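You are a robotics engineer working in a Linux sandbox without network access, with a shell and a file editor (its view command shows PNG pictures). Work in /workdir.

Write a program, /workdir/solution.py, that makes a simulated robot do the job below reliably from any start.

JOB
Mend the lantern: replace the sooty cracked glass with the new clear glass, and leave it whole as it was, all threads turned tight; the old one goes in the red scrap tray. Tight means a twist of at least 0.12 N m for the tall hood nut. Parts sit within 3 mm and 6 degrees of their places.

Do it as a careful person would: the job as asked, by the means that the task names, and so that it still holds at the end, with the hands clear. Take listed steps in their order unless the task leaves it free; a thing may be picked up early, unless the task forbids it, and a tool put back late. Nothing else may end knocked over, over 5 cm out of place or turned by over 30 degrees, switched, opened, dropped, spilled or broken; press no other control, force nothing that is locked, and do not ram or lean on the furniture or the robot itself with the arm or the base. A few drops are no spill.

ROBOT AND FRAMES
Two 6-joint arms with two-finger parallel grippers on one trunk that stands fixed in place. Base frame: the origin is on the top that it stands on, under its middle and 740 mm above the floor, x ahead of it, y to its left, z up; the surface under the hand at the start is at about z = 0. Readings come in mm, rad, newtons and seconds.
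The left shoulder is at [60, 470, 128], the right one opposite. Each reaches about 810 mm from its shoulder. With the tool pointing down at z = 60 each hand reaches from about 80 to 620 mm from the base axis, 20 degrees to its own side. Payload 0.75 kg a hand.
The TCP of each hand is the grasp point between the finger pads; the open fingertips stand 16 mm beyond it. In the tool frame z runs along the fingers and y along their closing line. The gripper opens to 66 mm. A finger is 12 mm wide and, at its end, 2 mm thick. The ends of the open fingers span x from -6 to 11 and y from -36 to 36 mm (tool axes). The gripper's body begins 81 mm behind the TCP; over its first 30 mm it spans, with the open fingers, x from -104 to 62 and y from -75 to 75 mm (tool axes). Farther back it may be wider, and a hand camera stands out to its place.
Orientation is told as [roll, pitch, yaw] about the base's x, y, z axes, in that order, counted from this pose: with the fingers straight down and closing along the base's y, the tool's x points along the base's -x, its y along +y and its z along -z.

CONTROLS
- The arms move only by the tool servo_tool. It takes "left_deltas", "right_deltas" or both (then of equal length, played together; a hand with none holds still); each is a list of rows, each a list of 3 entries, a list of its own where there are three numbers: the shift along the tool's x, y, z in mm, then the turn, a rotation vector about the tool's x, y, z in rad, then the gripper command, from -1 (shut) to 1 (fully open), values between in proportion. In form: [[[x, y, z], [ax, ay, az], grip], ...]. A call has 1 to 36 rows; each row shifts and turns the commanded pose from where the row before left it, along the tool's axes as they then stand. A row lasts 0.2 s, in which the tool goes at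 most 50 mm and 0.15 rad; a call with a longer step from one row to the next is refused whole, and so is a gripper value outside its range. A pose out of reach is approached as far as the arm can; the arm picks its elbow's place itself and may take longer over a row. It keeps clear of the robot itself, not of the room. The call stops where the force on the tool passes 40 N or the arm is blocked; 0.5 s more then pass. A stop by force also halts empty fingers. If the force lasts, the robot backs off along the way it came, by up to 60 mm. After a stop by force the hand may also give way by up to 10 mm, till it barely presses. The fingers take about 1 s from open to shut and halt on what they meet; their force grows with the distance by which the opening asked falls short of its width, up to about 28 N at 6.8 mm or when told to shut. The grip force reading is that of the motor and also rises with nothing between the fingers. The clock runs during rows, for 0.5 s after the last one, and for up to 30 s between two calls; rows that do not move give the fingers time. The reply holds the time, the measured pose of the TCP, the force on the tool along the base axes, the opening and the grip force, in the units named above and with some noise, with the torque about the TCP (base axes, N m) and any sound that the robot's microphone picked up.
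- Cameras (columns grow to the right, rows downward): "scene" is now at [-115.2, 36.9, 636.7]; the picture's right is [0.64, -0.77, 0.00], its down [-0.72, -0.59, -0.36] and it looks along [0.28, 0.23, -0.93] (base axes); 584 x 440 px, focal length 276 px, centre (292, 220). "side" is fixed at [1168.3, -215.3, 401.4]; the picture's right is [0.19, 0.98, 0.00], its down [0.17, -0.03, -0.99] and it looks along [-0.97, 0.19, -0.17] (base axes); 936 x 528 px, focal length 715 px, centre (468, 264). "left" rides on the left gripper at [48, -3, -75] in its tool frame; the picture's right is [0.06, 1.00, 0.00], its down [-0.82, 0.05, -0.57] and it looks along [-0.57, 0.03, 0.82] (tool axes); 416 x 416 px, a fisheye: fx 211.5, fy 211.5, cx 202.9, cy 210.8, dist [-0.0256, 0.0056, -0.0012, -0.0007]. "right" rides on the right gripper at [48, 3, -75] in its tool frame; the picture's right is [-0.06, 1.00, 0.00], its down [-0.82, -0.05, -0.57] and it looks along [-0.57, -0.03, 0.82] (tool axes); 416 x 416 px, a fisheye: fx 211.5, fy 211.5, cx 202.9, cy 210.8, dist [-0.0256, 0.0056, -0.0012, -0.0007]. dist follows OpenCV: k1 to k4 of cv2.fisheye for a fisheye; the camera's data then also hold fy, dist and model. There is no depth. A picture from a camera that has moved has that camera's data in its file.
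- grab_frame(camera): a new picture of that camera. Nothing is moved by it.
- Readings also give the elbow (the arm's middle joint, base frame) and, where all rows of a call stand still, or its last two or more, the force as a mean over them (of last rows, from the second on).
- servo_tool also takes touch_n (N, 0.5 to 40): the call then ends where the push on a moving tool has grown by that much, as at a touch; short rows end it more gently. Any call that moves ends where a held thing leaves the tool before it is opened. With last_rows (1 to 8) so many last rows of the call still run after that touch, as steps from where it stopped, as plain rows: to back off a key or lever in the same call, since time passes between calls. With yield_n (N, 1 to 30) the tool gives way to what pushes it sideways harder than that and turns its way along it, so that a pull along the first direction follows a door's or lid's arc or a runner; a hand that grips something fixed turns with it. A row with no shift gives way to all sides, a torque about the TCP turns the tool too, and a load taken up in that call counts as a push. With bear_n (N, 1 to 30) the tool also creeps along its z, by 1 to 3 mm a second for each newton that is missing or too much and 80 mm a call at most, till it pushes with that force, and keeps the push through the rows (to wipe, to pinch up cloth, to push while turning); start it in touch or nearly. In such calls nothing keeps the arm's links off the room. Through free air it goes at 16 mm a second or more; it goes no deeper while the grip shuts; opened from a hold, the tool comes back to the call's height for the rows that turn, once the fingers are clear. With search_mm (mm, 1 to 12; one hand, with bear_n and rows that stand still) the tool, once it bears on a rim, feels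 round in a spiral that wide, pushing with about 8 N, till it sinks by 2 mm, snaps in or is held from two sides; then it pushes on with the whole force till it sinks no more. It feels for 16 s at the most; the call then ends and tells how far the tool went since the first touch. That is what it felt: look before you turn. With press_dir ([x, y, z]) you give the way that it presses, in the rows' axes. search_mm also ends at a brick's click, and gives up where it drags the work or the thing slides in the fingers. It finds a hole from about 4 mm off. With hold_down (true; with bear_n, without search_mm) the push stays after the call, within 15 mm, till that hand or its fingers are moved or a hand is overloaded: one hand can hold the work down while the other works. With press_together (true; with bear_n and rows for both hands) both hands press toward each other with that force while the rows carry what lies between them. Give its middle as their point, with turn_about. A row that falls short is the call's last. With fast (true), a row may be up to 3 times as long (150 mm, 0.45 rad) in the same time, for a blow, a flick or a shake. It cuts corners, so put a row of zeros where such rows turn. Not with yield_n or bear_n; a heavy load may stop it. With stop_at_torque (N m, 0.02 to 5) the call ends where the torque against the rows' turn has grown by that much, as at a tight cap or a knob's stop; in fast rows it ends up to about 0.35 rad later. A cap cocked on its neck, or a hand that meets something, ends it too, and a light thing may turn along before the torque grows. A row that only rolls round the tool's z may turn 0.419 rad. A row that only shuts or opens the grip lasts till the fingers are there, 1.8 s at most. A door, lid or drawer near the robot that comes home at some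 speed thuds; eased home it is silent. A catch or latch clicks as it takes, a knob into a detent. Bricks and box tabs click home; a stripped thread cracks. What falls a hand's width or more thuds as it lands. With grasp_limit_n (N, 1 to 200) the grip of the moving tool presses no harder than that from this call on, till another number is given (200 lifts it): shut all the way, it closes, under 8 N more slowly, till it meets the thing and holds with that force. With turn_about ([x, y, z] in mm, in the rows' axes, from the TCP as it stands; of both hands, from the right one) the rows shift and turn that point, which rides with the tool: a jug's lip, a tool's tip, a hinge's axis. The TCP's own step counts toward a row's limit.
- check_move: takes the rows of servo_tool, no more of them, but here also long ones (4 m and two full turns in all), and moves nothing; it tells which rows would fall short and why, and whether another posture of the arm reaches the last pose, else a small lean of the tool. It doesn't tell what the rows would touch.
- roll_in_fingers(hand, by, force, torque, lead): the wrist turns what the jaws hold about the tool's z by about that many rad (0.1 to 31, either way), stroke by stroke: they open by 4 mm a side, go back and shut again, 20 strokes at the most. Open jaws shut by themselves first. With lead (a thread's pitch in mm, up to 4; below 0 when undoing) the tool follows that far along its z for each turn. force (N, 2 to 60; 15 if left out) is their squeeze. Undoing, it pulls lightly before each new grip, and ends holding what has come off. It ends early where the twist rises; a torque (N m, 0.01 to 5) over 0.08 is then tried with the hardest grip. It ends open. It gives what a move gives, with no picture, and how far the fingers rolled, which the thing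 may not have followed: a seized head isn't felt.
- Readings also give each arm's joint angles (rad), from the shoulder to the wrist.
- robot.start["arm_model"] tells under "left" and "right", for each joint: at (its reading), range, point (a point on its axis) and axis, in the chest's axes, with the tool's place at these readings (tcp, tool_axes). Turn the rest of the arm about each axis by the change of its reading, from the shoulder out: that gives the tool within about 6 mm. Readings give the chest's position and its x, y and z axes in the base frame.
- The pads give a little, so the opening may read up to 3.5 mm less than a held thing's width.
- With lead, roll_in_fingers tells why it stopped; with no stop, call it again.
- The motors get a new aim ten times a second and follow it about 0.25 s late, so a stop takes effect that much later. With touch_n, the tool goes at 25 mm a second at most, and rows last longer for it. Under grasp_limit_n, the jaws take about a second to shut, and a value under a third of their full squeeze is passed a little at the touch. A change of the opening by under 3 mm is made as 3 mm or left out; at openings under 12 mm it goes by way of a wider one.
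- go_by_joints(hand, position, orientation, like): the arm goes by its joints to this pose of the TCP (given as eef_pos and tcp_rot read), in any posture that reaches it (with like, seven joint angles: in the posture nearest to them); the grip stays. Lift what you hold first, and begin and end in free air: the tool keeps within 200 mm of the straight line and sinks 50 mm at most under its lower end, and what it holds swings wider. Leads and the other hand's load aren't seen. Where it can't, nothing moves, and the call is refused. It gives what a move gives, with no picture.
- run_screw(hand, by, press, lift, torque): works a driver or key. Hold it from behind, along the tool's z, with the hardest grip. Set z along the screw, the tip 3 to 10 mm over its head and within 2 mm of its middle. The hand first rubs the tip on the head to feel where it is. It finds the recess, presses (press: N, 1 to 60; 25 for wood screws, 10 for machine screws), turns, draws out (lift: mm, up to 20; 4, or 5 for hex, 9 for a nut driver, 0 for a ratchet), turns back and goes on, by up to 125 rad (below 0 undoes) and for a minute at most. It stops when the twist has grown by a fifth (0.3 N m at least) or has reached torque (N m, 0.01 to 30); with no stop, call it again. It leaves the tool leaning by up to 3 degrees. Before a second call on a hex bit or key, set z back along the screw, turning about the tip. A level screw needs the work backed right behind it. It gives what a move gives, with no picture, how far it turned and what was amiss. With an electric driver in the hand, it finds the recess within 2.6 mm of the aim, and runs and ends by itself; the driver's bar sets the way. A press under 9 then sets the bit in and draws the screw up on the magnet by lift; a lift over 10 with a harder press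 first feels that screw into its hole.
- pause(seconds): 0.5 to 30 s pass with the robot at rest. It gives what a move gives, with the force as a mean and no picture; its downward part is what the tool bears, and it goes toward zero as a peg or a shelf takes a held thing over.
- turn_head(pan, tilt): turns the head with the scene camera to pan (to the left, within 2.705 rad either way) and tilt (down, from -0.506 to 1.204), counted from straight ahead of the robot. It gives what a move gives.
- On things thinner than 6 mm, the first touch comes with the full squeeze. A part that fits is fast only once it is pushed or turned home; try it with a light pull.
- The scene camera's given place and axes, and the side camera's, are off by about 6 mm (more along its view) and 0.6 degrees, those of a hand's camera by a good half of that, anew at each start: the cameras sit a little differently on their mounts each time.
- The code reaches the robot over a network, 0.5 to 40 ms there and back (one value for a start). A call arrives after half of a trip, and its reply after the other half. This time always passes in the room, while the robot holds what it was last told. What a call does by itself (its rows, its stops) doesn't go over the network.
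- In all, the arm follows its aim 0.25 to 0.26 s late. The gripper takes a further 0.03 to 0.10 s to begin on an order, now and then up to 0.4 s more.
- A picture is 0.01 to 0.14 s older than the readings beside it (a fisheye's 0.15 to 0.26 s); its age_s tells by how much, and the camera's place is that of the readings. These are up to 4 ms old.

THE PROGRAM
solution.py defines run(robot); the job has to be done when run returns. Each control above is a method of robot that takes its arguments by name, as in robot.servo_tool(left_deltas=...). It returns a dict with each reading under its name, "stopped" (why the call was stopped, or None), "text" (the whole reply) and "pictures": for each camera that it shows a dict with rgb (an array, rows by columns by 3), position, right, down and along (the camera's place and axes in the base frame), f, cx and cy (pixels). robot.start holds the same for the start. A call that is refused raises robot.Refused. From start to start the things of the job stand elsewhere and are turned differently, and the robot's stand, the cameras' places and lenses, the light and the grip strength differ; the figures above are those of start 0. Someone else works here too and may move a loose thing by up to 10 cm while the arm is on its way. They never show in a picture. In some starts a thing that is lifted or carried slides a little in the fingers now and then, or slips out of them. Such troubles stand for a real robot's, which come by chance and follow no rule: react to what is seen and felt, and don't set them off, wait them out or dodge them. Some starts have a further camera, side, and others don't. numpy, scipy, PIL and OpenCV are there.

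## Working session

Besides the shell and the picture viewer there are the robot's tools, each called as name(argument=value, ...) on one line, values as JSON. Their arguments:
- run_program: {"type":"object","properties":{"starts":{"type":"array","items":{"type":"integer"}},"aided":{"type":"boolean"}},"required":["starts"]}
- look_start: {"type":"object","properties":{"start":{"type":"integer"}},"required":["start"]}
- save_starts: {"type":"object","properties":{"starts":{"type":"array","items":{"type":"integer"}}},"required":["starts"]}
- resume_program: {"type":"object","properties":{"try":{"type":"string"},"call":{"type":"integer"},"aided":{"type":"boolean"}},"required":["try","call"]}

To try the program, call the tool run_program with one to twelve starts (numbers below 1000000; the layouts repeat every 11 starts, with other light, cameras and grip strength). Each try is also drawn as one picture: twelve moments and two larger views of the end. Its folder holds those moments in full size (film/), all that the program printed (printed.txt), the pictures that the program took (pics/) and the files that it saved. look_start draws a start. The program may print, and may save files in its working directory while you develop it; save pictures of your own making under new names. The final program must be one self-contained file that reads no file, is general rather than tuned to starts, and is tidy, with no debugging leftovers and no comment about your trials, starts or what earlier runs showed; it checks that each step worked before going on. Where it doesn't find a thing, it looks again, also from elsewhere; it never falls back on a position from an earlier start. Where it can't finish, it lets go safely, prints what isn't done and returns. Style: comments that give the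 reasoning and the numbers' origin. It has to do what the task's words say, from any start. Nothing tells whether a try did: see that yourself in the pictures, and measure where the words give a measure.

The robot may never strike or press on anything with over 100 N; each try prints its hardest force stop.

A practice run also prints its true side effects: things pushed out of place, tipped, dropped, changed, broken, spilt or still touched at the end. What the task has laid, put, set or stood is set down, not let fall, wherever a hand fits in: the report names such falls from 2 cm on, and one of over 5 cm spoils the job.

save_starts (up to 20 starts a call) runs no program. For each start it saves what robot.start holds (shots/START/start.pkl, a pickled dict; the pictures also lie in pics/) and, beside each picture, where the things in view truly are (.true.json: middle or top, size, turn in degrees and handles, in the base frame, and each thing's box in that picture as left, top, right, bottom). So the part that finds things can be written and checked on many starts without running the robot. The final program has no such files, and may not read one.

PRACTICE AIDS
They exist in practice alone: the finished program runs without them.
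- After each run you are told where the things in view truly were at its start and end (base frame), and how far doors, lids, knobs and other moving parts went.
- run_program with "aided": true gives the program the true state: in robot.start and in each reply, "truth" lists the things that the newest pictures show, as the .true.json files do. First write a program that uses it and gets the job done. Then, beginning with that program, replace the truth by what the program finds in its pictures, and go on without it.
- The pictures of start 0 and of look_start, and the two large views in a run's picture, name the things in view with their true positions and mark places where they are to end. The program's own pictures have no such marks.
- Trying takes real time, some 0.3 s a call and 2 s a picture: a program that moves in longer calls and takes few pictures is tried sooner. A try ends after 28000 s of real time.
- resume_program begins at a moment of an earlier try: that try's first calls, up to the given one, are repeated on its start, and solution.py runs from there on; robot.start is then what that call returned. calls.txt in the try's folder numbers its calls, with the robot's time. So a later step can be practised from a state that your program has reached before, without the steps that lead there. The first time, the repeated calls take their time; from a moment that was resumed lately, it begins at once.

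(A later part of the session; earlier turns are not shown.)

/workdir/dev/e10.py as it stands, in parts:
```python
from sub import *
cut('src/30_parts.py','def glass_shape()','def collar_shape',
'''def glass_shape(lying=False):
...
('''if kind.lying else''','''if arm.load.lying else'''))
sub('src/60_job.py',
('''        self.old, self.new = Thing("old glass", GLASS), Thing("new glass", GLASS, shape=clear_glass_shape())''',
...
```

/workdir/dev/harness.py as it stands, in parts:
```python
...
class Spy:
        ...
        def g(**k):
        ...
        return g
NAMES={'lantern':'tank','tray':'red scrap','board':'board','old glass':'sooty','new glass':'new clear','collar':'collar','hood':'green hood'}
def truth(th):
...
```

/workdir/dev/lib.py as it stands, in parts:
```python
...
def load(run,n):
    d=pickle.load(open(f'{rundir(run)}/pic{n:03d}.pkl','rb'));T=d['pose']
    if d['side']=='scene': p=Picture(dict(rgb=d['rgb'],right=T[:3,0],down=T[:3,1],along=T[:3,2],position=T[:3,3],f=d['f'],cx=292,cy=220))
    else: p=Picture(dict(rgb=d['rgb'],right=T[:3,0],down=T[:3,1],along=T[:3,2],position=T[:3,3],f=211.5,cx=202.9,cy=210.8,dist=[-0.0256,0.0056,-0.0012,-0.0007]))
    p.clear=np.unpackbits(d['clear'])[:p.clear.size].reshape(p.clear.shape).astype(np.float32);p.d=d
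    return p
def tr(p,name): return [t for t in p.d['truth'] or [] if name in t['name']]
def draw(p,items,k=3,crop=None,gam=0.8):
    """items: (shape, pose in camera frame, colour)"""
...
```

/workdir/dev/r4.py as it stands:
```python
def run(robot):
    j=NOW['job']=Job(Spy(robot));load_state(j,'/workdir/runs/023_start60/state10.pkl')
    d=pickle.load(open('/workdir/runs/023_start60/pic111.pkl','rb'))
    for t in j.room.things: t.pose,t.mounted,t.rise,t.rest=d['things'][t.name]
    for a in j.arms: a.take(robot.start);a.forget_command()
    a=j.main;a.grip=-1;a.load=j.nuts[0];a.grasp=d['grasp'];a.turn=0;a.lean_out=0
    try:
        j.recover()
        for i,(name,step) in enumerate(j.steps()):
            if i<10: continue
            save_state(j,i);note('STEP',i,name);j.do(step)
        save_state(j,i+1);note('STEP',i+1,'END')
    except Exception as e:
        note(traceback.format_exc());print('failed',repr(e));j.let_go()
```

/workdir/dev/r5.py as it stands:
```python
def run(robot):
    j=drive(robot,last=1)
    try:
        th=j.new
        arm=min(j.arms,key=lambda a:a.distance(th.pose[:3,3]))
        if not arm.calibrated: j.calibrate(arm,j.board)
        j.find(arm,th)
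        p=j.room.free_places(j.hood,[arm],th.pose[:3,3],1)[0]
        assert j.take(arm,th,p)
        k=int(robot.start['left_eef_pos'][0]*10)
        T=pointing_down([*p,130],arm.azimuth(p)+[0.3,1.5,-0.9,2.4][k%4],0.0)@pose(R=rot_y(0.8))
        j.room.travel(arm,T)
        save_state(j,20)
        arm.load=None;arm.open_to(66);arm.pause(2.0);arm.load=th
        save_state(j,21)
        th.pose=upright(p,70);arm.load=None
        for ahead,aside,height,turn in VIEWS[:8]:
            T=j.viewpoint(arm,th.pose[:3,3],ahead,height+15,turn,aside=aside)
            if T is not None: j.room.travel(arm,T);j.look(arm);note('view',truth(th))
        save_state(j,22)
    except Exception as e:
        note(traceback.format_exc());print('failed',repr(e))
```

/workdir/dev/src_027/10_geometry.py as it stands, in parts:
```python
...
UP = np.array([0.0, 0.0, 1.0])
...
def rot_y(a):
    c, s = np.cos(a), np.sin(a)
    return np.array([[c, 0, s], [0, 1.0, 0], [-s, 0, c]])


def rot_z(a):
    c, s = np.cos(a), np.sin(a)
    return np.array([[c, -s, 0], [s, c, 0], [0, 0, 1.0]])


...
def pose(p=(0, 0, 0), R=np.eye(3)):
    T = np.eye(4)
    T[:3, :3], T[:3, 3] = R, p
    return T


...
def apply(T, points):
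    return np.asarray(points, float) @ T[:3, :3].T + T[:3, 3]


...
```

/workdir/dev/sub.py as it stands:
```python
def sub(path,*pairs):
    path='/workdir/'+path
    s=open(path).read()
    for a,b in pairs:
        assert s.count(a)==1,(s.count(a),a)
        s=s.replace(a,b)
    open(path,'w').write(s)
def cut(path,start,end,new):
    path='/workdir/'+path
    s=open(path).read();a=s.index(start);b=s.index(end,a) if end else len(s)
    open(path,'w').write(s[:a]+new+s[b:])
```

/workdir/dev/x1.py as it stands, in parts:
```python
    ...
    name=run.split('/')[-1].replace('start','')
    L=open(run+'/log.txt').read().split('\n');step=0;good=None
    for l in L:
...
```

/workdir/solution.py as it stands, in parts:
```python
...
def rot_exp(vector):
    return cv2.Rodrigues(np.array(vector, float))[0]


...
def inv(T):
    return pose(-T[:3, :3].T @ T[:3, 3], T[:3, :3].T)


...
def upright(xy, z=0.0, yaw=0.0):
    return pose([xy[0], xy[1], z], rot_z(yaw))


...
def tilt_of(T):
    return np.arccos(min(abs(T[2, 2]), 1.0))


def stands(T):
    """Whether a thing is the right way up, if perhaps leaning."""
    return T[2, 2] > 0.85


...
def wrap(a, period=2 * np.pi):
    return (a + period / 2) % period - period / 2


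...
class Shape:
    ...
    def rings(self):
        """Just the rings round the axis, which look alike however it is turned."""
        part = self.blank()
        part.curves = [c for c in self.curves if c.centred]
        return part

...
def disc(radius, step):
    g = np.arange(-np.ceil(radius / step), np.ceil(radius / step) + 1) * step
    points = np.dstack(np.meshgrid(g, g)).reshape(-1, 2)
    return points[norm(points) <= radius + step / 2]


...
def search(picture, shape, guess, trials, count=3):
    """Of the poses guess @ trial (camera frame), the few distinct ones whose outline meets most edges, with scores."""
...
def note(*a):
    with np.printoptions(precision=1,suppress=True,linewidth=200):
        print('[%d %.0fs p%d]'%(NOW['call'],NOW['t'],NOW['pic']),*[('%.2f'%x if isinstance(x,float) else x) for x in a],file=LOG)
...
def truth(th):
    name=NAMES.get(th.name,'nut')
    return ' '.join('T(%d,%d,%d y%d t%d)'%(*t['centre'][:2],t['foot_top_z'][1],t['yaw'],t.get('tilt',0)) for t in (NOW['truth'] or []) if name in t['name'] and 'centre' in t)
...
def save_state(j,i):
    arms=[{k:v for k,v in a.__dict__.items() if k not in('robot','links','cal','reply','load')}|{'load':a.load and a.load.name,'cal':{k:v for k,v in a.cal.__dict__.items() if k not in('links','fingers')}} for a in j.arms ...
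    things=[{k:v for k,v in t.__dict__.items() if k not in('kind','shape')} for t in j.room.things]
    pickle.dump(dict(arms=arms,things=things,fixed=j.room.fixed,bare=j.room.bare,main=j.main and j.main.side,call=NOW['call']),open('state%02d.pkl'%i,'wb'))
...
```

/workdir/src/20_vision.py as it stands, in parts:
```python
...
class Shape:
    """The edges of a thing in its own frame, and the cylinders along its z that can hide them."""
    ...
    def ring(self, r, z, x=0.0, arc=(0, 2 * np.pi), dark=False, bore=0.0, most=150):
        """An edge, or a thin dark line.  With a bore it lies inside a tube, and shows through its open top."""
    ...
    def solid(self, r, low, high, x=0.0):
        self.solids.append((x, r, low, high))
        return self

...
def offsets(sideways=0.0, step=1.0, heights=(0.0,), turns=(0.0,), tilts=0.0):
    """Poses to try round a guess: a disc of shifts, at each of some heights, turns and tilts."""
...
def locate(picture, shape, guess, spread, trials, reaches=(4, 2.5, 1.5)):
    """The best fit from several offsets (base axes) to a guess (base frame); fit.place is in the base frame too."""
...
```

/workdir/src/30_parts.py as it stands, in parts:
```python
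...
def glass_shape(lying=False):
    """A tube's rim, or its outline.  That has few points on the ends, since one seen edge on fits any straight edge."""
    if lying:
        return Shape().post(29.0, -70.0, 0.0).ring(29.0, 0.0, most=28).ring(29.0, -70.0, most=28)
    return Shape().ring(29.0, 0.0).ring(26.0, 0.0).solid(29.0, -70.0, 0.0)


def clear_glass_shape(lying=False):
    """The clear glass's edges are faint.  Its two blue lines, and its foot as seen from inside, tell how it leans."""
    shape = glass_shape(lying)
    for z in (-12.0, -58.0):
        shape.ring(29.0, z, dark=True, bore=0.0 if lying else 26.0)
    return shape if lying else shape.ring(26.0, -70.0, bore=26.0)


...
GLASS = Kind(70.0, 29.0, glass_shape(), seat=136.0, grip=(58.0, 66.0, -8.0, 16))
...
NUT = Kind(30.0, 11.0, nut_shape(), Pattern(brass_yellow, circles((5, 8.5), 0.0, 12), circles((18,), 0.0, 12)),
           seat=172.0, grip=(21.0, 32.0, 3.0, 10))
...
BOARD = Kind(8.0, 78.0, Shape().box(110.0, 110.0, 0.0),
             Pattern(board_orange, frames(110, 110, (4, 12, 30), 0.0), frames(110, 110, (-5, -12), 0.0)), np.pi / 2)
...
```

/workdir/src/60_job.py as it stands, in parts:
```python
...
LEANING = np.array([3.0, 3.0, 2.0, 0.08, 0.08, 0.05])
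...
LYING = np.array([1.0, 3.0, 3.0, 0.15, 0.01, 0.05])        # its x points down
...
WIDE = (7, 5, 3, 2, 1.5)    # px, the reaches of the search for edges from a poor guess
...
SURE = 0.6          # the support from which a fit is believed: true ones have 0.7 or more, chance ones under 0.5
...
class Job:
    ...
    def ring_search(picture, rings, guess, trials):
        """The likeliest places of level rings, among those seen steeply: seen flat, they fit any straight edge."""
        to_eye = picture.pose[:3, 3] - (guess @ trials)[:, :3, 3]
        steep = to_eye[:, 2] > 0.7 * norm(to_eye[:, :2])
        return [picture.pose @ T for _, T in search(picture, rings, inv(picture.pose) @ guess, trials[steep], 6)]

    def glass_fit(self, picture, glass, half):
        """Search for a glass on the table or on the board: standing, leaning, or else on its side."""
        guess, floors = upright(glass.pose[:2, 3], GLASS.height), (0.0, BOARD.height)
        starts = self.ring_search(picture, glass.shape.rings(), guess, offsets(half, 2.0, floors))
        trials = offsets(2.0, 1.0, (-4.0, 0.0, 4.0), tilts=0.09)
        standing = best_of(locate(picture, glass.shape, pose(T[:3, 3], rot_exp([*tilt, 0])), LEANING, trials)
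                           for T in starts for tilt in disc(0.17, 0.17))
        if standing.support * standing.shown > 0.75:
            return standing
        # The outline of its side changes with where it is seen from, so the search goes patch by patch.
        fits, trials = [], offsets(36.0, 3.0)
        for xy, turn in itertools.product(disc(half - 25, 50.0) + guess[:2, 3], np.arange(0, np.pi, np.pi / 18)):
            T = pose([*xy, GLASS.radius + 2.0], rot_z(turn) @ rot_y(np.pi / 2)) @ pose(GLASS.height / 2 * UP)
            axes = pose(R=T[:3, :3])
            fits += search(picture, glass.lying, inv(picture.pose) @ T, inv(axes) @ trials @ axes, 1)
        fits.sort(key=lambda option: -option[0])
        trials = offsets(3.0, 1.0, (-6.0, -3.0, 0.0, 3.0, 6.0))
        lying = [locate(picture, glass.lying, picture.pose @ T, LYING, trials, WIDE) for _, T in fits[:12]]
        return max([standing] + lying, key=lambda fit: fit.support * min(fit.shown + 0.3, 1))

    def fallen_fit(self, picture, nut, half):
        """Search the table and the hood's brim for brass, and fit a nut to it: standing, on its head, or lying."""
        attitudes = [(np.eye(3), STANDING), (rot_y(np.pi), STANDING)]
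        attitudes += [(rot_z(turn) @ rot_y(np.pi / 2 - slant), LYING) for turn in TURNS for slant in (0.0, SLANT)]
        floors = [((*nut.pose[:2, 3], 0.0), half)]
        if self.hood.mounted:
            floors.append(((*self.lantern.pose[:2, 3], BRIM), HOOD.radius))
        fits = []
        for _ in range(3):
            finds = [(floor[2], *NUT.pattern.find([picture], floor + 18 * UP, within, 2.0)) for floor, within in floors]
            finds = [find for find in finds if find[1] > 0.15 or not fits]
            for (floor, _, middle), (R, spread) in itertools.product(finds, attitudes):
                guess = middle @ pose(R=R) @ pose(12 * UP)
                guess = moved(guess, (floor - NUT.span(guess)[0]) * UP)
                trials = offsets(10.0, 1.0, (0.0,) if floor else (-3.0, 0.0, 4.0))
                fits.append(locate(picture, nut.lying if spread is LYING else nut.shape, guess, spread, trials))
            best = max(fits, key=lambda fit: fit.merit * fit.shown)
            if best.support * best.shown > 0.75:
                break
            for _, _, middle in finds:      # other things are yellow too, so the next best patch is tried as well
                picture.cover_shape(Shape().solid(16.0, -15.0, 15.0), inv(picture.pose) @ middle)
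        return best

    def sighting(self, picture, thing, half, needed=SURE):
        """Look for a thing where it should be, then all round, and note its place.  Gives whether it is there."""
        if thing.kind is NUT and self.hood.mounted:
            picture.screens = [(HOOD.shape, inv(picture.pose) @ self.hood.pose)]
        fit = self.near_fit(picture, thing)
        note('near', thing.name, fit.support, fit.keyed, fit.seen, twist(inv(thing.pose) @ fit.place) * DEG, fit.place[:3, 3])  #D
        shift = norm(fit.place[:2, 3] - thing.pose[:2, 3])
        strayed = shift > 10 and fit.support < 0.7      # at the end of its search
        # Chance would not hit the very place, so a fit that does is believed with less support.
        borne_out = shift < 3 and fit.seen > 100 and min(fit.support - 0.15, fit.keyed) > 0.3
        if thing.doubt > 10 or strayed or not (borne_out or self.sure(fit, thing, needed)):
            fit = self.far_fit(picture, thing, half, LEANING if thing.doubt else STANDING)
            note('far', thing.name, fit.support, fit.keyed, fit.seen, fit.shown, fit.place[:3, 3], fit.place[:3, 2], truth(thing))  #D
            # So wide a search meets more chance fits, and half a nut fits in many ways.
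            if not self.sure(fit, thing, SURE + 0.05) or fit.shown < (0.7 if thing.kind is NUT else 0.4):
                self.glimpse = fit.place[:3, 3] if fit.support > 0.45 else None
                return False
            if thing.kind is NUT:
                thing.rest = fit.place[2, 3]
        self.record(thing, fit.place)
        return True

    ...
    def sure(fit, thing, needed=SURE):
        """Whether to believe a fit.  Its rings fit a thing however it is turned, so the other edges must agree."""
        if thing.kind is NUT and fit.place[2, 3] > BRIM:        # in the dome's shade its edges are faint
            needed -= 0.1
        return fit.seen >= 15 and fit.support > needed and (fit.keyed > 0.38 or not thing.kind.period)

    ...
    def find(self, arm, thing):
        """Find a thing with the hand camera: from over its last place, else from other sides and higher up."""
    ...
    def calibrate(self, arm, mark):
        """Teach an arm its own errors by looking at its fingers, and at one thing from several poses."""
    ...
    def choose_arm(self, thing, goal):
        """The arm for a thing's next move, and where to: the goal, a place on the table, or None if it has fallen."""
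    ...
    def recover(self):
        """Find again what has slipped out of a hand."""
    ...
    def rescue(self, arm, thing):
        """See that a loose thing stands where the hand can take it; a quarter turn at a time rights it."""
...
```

```bash
cd /workdir/dev; cat > x3.py <<'EOF'
from t17 import *
import sys,time
ims=[]
for run,ns in (('028_67',(10,12,13,14)),('028_69',(10,12,13,14)),('028_70',(16,18,19,20)),('028_72',(10,12,13,14))):
  for n in ns:
    p=load(run,n);t=tr(p,'new clear')[0]
    T=pose(t['centre'],rot_z(np.radians(t['yaw']+90))@rot_y(np.pi/2))@pose(35*UP)
    out=[]
    lines=Shape().solid(29,-70,0).ring(29,-12,dark=True).ring(29,-58,dark=True)
    for sh in (glass_shape(True),lines,clear_glass_shape(True)):
        f=locate(p,sh,T,LYING*[5,1,1,1,1,1],offsets(8,1.,np.arange(-10.,8,2)),WIDE);out.append('%.2f %s'%(f.support,apply(f.place,(0,0,-35))-t['centre']))
        if sh is not lines and not len(out)>1: g=f
    print(run,n,*out)
    ims.append(draw(p,[(sh,g.pose,(255,0,0))],k=4,crop=110,gam=1))
Image.fromarray(np.vstack([np.hstack(ims[i:i+4]) for i in range(0,len(ims),4)])).save('m.png')
EOF
python3 x3.py
```

```text
028_67 10 0.72 [ 1.42 -0.74 -3.1 ] 0.76 [ 3.57 -1.37 -5.13] 0.65 [ 2.31 -0.67 -3.82]
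028_67 12 0.64 [ 0.43 -0.91 -0.86] 0.95 [ 1.88 -2.08 -8.1 ] 0.75 [ 1.47 -0.88 -7.04]
028_67 13 0.91 [ 0.78 -0.88  0.91] 0.92 [ 2.96  0.63 -7.95] 0.73 [ 1.57  0.07 -4.8 ]
028_67 14 0.69 [ 0.45 -0.43 -0.99] 0.98 [ 1.57 -0.37 -8.92] 0.69 [ 1.24  0.71 -8.3 ]
028_69 10 0.68 [ 5.35  4.82 -1.5 ] 0.94 [ 4.62  3.72 -7.83] 0.62 [ 4.73  3.99 -7.67]
028_69 12 0.88 [ 5.38  4.48 -1.23] 0.94 [  5.42   5.39 -10.91] 0.66 [  5.5    5.77 -10.16]
028_69 13 0.73 [ 4.49  4.13 -1.24] 0.94 [  5.85   2.1  -10.32] 0.70 [ 5.11  2.7  -7.94]
028_69 14 0.69 [ 4.79  3.76 -3.31] 1.00 [  5.6    3.28 -10.54] 0.72 [  5.61   3.36 -10.12]
028_70 16 0.68 [-5.58 -2.28  2.22] 0.93 [-8.05 -2.92 -5.98] 0.56 [-7.28 -2.73 -4.73]
028_70 18 0.77 [-4.95 -1.89  3.09] 0.92 [-6.34 -0.26 -8.32] 0.71 [-5.76 -0.95 -6.47]
028_70 19 0.52 [-5.47 -2.64  0.07] 0.93 [-5.09 -3.57 -8.75] 0.62 [-5.05 -3.43 -8.49]
028_70 20 0.43 [-4.06  0.52  1.29] 0.90 [-5.35 -1.61 -9.04] 0.58 [-5.35 -1.62 -8.81]
028_72 10 0.79 [-0.11 -4.75 -3.02] 0.95 [ -1.05  -1.88 -10.04] 0.68 [-0.78 -3.8  -6.74]
028_72 12 0.72 [ 0.06 -5.75 -3.61] 0.94 [  0.88  -2.96 -12.78] 0.72 [ 0.83 -4.22 -9.78]
028_72 13 0.80 [-0.6  -5.23 -2.37] 0.95 [ -1.83  -5.47 -11.97] 0.68 [ -2.27  -5.44 -11.18]
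028_72 14 0.91 [ 0.16 -5.39 -2.93] 0.94 [  0.45  -5.27 -12.08] 0.69 [ 2.29 -5.37 -9.9 ]
```

View /workdir/dev/m.png

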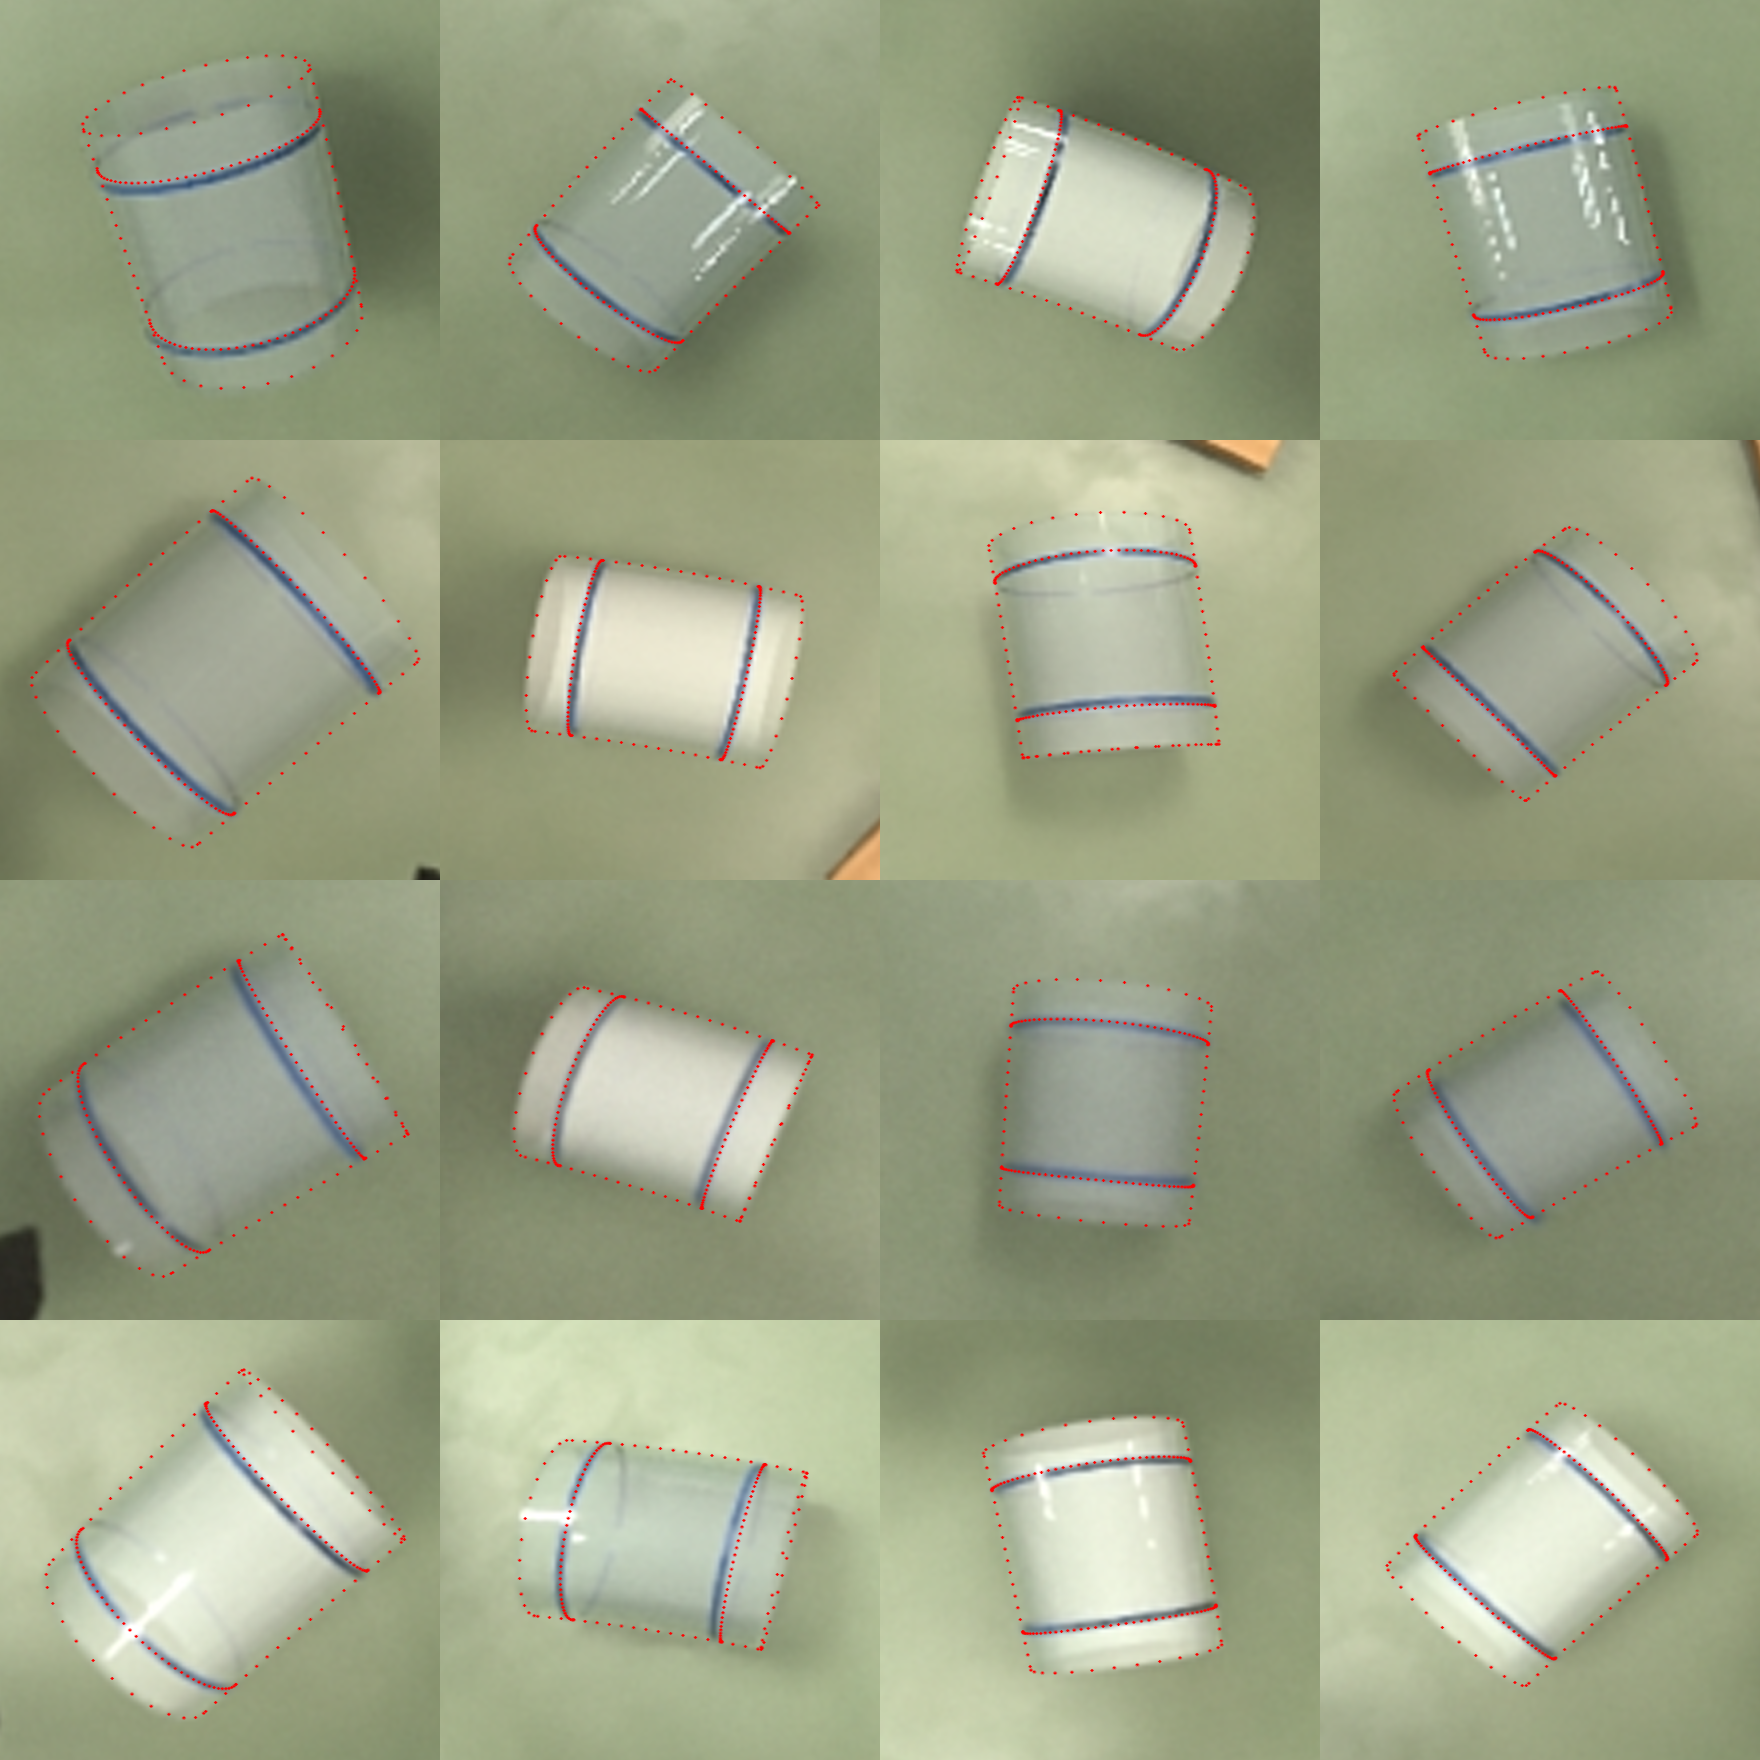

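```bash
cd /workdir/dev; cat > x4.py <<'EOF'
from t17 import *
import re
def shp(a,b,r=29.,lying=False):
    s=glass_shape(lying)
    for z in (a,b): s.ring(r,z,dark=True,bore=0.0 if lying else 26.0)
    return s if lying else s.ring(26.0,-70.0,bore=26.0)
V=[(-12,-58,29),(-12.5,-57.5,29),(-13,-57,29),(-13,-57,29.3),(-13,-57,28.7),(-13.5,-56.5,29)]
res=[]
for run in sorted(glob.glob('/workdir/runs/027_start*')):
    name=run.split('/')[-1].replace('start','')
    for l in open(run+'/log.txt'):
        m=re.match(r'\[\d+ \d+s p(\d+)\] near new glass (\S+).*\] \[(.*)\]',l)
        if m and float(m.group(2))>.6:
            p=load(name,int(m.group(1)));T=pose([float(x) for x in m.group(3).split()]);T[:3,:3]=p.d['things']['new glass'][0][:3,:3]
            res.append([locate(p,shp(*v),T,LEANING,offsets(2.,1.)).support for v in V])
print(len(res),np.mean(res,0))
res=[]
for run,ns in (('028_67',(10,12,13,14)),('028_69',(10,12,13,14)),('028_70',(16,18,19,20)),('028_72',(10,12,13,14))):
  for n in ns:
    p=load(run,n);t=tr(p,'new clear')[0]
    T=pose(t['centre'],rot_z(np.radians(t['yaw']+90))@rot_y(np.pi/2))@pose(35*UP)
    fs=[locate(p,shp(*v,True),T,LYING*[5,1,1,1,1,1],offsets(8,1.,np.arange(-10.,8,2)),WIDE) for v in V]
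    res.append([[f.support,apply(f.place,(0,0,-35))[2]-29] for f in fs])
print(np.mean(res,0).T,np.min(res,0).T[0])
EOF
python3 x4.py
```

```text
13 [0.79 0.86 0.87 0.88 0.8  0.8 ]
[[ 0.67  0.78  0.81  0.8   0.72  0.74]
 [-7.87 -3.74  0.26 -0.12 -1.04  4.57]] [0.56 0.62 0.64 0.63 0.43 0.54]
```

```bash
cd /workdir/dev; cat > e11.py <<'EOF'
from sub import *
sub('src/30_parts.py',('''    for z in (-12.0, -58.0):
        shape.ring(29.0, z,''','''    for z in (-13.0, -57.0):
        shape.ring(29.2, z,'''))
cut('src/60_job.py','    def glass_fit(self','    def fallen_fit(self',
'''    def glass_fit(self, picture, glass, half):
        """Search for a glass on the table or on the board: standing, leaning a little, or else on its side."""
        def worth(fit):     # one that has strayed to a slant at which it could not rest has met a straight edge
            return fit.support * min(fit.shown + 0.3, 1) * (abs(wrap(tilt_of(fit.place), np.pi / 2)) < 0.3)

        guess = upright(glass.pose[:2, 3], GLASS.height)
        starts = self.ring_search(picture, glass.shape.rings(), guess, offsets(half, 2.0, (0.0, BOARD.height)))
        trials = offsets(2.0, 1.0, (-4.0, 0.0, 4.0), tilts=0.09)
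        fits = [locate(picture, glass.shape, pose(T[:3, 3], rot_exp([*tilt, 0])), LEANING, trials)
                for T in starts for tilt in disc(0.17, 0.17)]
        if max(map(worth, fits)) < 0.75:
            starts, trials = [], offsets(36.0, 3.0)     # patch by patch, as the outline of its side changes with the view
            for xy, turn in itertools.product(disc(half - 25, 50.0) + guess[:2, 3], np.arange(18) * np.pi / 18):
                axes = pose(R=rot_z(turn) @ rot_y(np.pi / 2))
                T = pose([*xy, GLASS.radius + 2.0]) @ axes @ pose(GLASS.height / 2 * UP)
                starts += search(picture, glass.lying, inv(picture.pose) @ T, inv(axes) @ trials @ axes, 1)
            starts.sort(key=lambda start: -start[0])
            trials = offsets(3.0, 1.0, np.arange(-6.0, 7.0, 3.0))
            fits += [locate(picture, glass.lying, picture.pose @ T, LYING, trials, WIDE) for _, T in starts[:12]]
        return max(fits, key=worth)

''')
sub('src/60_job.py',
('''            # So wide a search meets more chance fits, and half a nut fits in many ways.
            if not self.sure(fit, thing, SURE + 0.05) or fit.shown < (0.7 if thing.kind is NUT else 0.4):
''','''            # So wide a search meets more chance fits, and half a nut, or half of what has fallen, fits in many ways.
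            least = 0.4 if thing.kind is not NUT and stands(fit.place) else 0.7
            if not self.sure(fit, thing, SURE + 0.05) or fit.shown < least:
'''))
s=open('r5.py').read()
a=s.index("        save_state(j,21)");b=s.index("    except")
s=s[:a]+'''        j.recover()
        for _ in range(3):
            if stands(th.pose): break
            arm,_=j.choose_arm(th,j.lantern)
            if not arm.calibrated: j.calibrate(arm,j.board)
            j.find(arm,th);j.rescue(arm,th)
        note('DONE',th.pose[:3,3],th.pose[:3,2],truth(th))
        save_state(j,22)
'''+s[b:]
open('r6.py','w').write(s)
EOF
python3 e11.py; cd ..; dev/build.sh dev/r6.py; tail -25 solution.py
```

```text
    return j
def run(robot):
    j=drive(robot,last=1)
    try:
        th=j.new
        arm=min(j.arms,key=lambda a:a.distance(th.pose[:3,3]))
        if not arm.calibrated: j.calibrate(arm,j.board)
        j.find(arm,th)
        p=j.room.free_places(j.hood,[arm],th.pose[:3,3],1)[0]
        assert j.take(arm,th,p)
        k=int(robot.start['left_eef_pos'][0]*10)
        T=pointing_down([*p,130],arm.azimuth(p)+[0.3,1.5,-0.9,2.4][k%4],0.0)@pose(R=rot_y(0.8))
        j.room.travel(arm,T)
        save_state(j,20)
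        arm.load=None;arm.open_to(66);arm.pause(2.0);arm.load=th
        j.recover()
        for _ in range(3):
            if stands(th.pose): break
            arm,_=j.choose_arm(th,j.lantern)
            if not arm.calibrated: j.calibrate(arm,j.board)
            j.find(arm,th);j.rescue(arm,th)
        note('DONE',th.pose[:3,3],th.pose[:3,2],truth(th))
        save_state(j,22)
    except Exception as e:
        note(traceback.format_exc());print('failed',repr(e))
```

run_program(starts=[67,69,70,72,74,77], aided=true)

```text
start 67: the program ran to its end; ended at 174 s after 107 calls; force stops 0; side effects: none; picture: runs/029_start67/film.png
truly, at the start (base frame, mm): lantern tank middle [166.0, 2.0, 75.0], turned 146.0 degrees; new clear glass middle [67.0, 299.0, 43.0], turned -156.0 degrees; green hood middle [165.0, 1.0, 154.0], turned 146.0 degrees; tall hood nut middle [208.0, -28.0, 157.0], turned 146.0 degrees; tall hood nut middle [122.0, 30.0, 157.0], turned 146.0 degrees; sooty cracked glass middle [165.0, 1.0, 101.0], turned 146.0 degrees; scrap top [29.0, -267.0, 4.0], turned 56.0 degrees; red scrap tray middle [29.0, -267.0, 13.0], turned 56.0 degrees; spare glass board middle [120.0, 285.0, 4.0], turned 107.0 degrees
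truly, at the end (base frame, mm): lantern tank middle [166.0, 2.0, 75.0], turned 146.0 degrees; new clear glass middle [371.0, 450.0, 35.0], turned -135.0 degrees; green hood middle [165.0, 1.0, 154.0], turned 146.0 degrees; tall hood nut middle [208.0, -28.0, 157.0], turned 146.0 degrees; tall hood nut middle [122.0, 30.0, 157.0], turned 146.0 degrees; sooty cracked glass middle [165.0, 1.0, 101.0], turned 146.0 degrees; scrap top [29.0, -267.0, 4.0], turned 56.0 degrees; spare glass board middle [120.0, 285.0, 4.0], turned 107.0 degrees

start 69: the program ran to its end; ended at 186 s after 118 calls; force stops 0; side effects: none; picture: runs/029_start69/film.png
truly, at the start (base frame, mm): lantern tank middle [68.0, 150.0, 75.0], turned 117.0 degrees; new clear glass middle [-241.0, 177.0, 43.0], turned 59.0 degrees; green hood middle [66.0, 149.0, 154.0], turned 117.0 degrees; tall hood nut middle [90.0, 103.0, 157.0], turned 117.0 degrees; tall hood nut middle [42.0, 195.0, 157.0], turned 117.0 degrees; sooty cracked glass middle [66.0, 149.0, 101.0], turned 117.0 degrees; scrap top [239.0, -240.0, 4.0], turned 116.0 degrees; red scrap tray middle [239.0, -240.0, 13.0], turned 116.0 degrees
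truly, at the end (base frame, mm): lantern tank middle [68.0, 150.0, 75.0], turned 117.0 degrees; new clear glass middle [-367.0, 266.0, 35.0], turned -75.0 degrees; green hood middle [66.0, 149.0, 154.0], turned 117.0 degrees; tall hood nut middle [90.0, 103.0, 157.0], turned 117.0 degrees; tall hood nut middle [42.0, 195.0, 157.0], turned 117.0 degrees; sooty cracked glass middle [66.0, 149.0, 101.0], turned 117.0 degrees; scrap top [239.0, -240.0, 4.0], turned 116.0 degrees; spare glass board middle [-220.0, 176.0, 4.0], turned 135.0 degrees; folded white t-shirt middle [-209.0, 417.0, -166.0], turned 136.0 degrees; red scrap tray middle [239.0, -240.0, 13.0], turned 116.0 degrees; folded blue t-shirt middle [-206.0, 416.0, -187.0], turned 134.0 degrees; shirt board middle [-205.0, 417.0, -201.0], turned 135.0 degrees; lantern leaflet middle [-187.0, -132.0, 133.0], turned 142.0 degrees

start 70: the program ran to its end; ended at 218 s after 131 calls; force stops 0; side effects: none; picture: runs/029_start70/film.png
truly, at the start (base frame, mm): lantern tank middle [176.0, -112.0, 75.0], turned 148.0 degrees; new clear glass middle [-102.0, 187.0, 43.0], turned 166.0 degrees; green hood middle [175.0, -113.0, 154.0], turned 148.0 degrees; tall hood nut middle [219.0, -140.0, 157.0], turned 148.0 degrees; tall hood nut middle [131.0, -86.0, 157.0], turned 148.0 degrees; sooty cracked glass middle [175.0, -113.0, 101.0], turned 148.0 degrees; scrap top [294.0, -244.0, 4.0], turned 130.0 degrees; red scrap tray middle [294.0, -244.0, 13.0], turned 130.0 degrees
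truly, at the end (base frame, mm): lantern tank middle [176.0, -112.0, 75.0], turned 148.0 degrees; new clear glass middle [-324.0, 219.0, 35.0], turned 77.0 degrees; green hood middle [175.0, -113.0, 154.0], turned 148.0 degrees; tall hood nut middle [219.0, -140.0, 157.0], turned 148.0 degrees; tall hood nut middle [131.0, -86.0, 157.0], turned 148.0 degrees; sooty cracked glass middle [175.0, -113.0, 101.0], turned 148.0 degrees; scrap top [294.0, -244.0, 4.0], turned 130.0 degrees; spare glass board middle [-89.0, 152.0, 4.0], turned 146.0 degrees; red scrap tray middle [294.0, -244.0, 13.0], turned 130.0 degrees; lantern leaflet middle [-139.0, -172.0, 133.0], turned 135.0 degrees

start 72: the program ran to its end; ended at 166 s after 104 calls; force stops 0; side effects: none; picture: runs/029_start72/film.png
truly, at the start (base frame, mm): lantern tank middle [55.0, -135.0, 75.0], turned -87.0 degrees; new clear glass middle [58.0, -331.0, 43.0], turned 44.0 degrees; green hood middle [56.0, -135.0, 154.0], turned -87.0 degrees; tall hood nut middle [53.0, -83.0, 157.0], turned -87.0 degrees; tall hood nut middle [59.0, -187.0, 157.0], turned -87.0 degrees; sooty cracked glass middle [56.0, -135.0, 101.0], turned -87.0 degrees; scrap top [90.0, 280.0, 4.0], turned -65.0 degrees; red scrap tray middle [90.0, 280.0, 13.0], turned -65.0 degrees; spare glass board middle [57.0, -289.0, 4.0], turned -95.0 degrees
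truly, at the end (base frame, mm): lantern tank middle [55.0, -135.0, 75.0], turned -87.0 degrees; new clear glass middle [-182.0, -216.0, 35.0], turned 45.0 degrees; green hood middle [56.0, -135.0, 154.0], turned -87.0 degrees; tall hood nut middle [53.0, -83.0, 157.0], turned -87.0 degrees; tall hood nut middle [59.0, -187.0, 157.0], turned -87.0 degrees; sooty cracked glass middle [56.0, -135.0, 101.0], turned -87.0 degrees; scrap top [90.0, 280.0, 4.0], turned -65.0 degrees; spare glass board middle [57.0, -289.0, 4.0], turned -95.0 degrees; red scrap tray middle [90.0, 280.0, 13.0], turned -65.0 degrees

start 74: the program ran to its end; ended at 197 s after 105 calls; force stops 0; side effects: none; picture: runs/029_start74/film.png
truly, at the start (base frame, mm): lantern tank middle [101.0, 112.0, 75.0], turned 106.0 degrees; new clear glass middle [-298.0, 242.0, 43.0], turned 38.0 degrees; green hood middle [100.0, 111.0, 154.0], turned 106.0 degrees; tall hood nut middle [114.0, 61.0, 157.0], turned 106.0 degrees; tall hood nut middle [85.0, 161.0, 157.0], turned 106.0 degrees; sooty cracked glass middle [100.0, 111.0, 101.0], turned 106.0 degrees; scrap top [164.0, -173.0, 4.0], turned 148.0 degrees
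truly, at the end (base frame, mm): lantern tank middle [101.0, 112.0, 75.0], turned 106.0 degrees; new clear glass middle [-107.0, 140.0, 35.0], turned 162.0 degrees; green hood middle [100.0, 111.0, 154.0], turned 106.0 degrees; tall hood nut middle [114.0, 61.0, 157.0], turned 106.0 degrees; tall hood nut middle [85.0, 161.0, 157.0], turned 106.0 degrees; sooty cracked glass middle [100.0, 111.0, 101.0], turned 106.0 degrees; scrap top [164.0, -173.0, 4.0], turned 148.0 degrees; spare glass board middle [-243.0, 257.0, 4.0], turned 128.0 degrees; lantern leaflet middle [-219.0, -114.0, 133.0], turned 133.0 degrees; red scrap tray middle [164.0, -173.0, 13.0], turned 148.0 degrees

start 77: the program ran to its end; ended at 168 s after 57 calls; force stops 0; side effects: sl glass is still touched; picture: runs/029_start77/film.png
truly, at the start (base frame, mm): lantern tank middle [-1.0, 193.0, 75.0], turned -151.0 degrees; new clear glass middle [-242.0, 236.0, 43.0], turned 133.0 degrees; green hood middle [-1.0, 192.0, 154.0], turned -151.0 degrees; tall hood nut middle [45.0, 217.0, 157.0], turned -151.0 degrees; tall hood nut middle [-46.0, 167.0, 157.0], turned -151.0 degrees; sooty cracked glass middle [-1.0, 192.0, 101.0], turned -151.0 degrees; scrap top [121.0, -120.0, 4.0], turned 143.0 degrees
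truly, at the end (base frame, mm): lantern tank middle [-1.0, 193.0, 75.0], turned -151.0 degrees; new clear glass middle [-242.0, 235.0, 77.0], turned 133.0 degrees; green hood middle [-1.0, 192.0, 154.0], turned -151.0 degrees; tall hood nut middle [45.0, 217.0, 157.0], turned -151.0 degrees; tall hood nut middle [-46.0, 167.0, 157.0], turned -151.0 degrees; sooty cracked glass middle [-1.0, 192.0, 101.0], turned -151.0 degrees; scrap top [121.0, -120.0, 4.0], turned 143.0 degrees; spare glass board middle [-235.0, 274.0, 4.0], turned 113.0 degrees; lantern leaflet middle [-168.0, -169.0, 133.0], turned 133.0 degrees
failed Trouble("a place is out of the left arm's reach")
```

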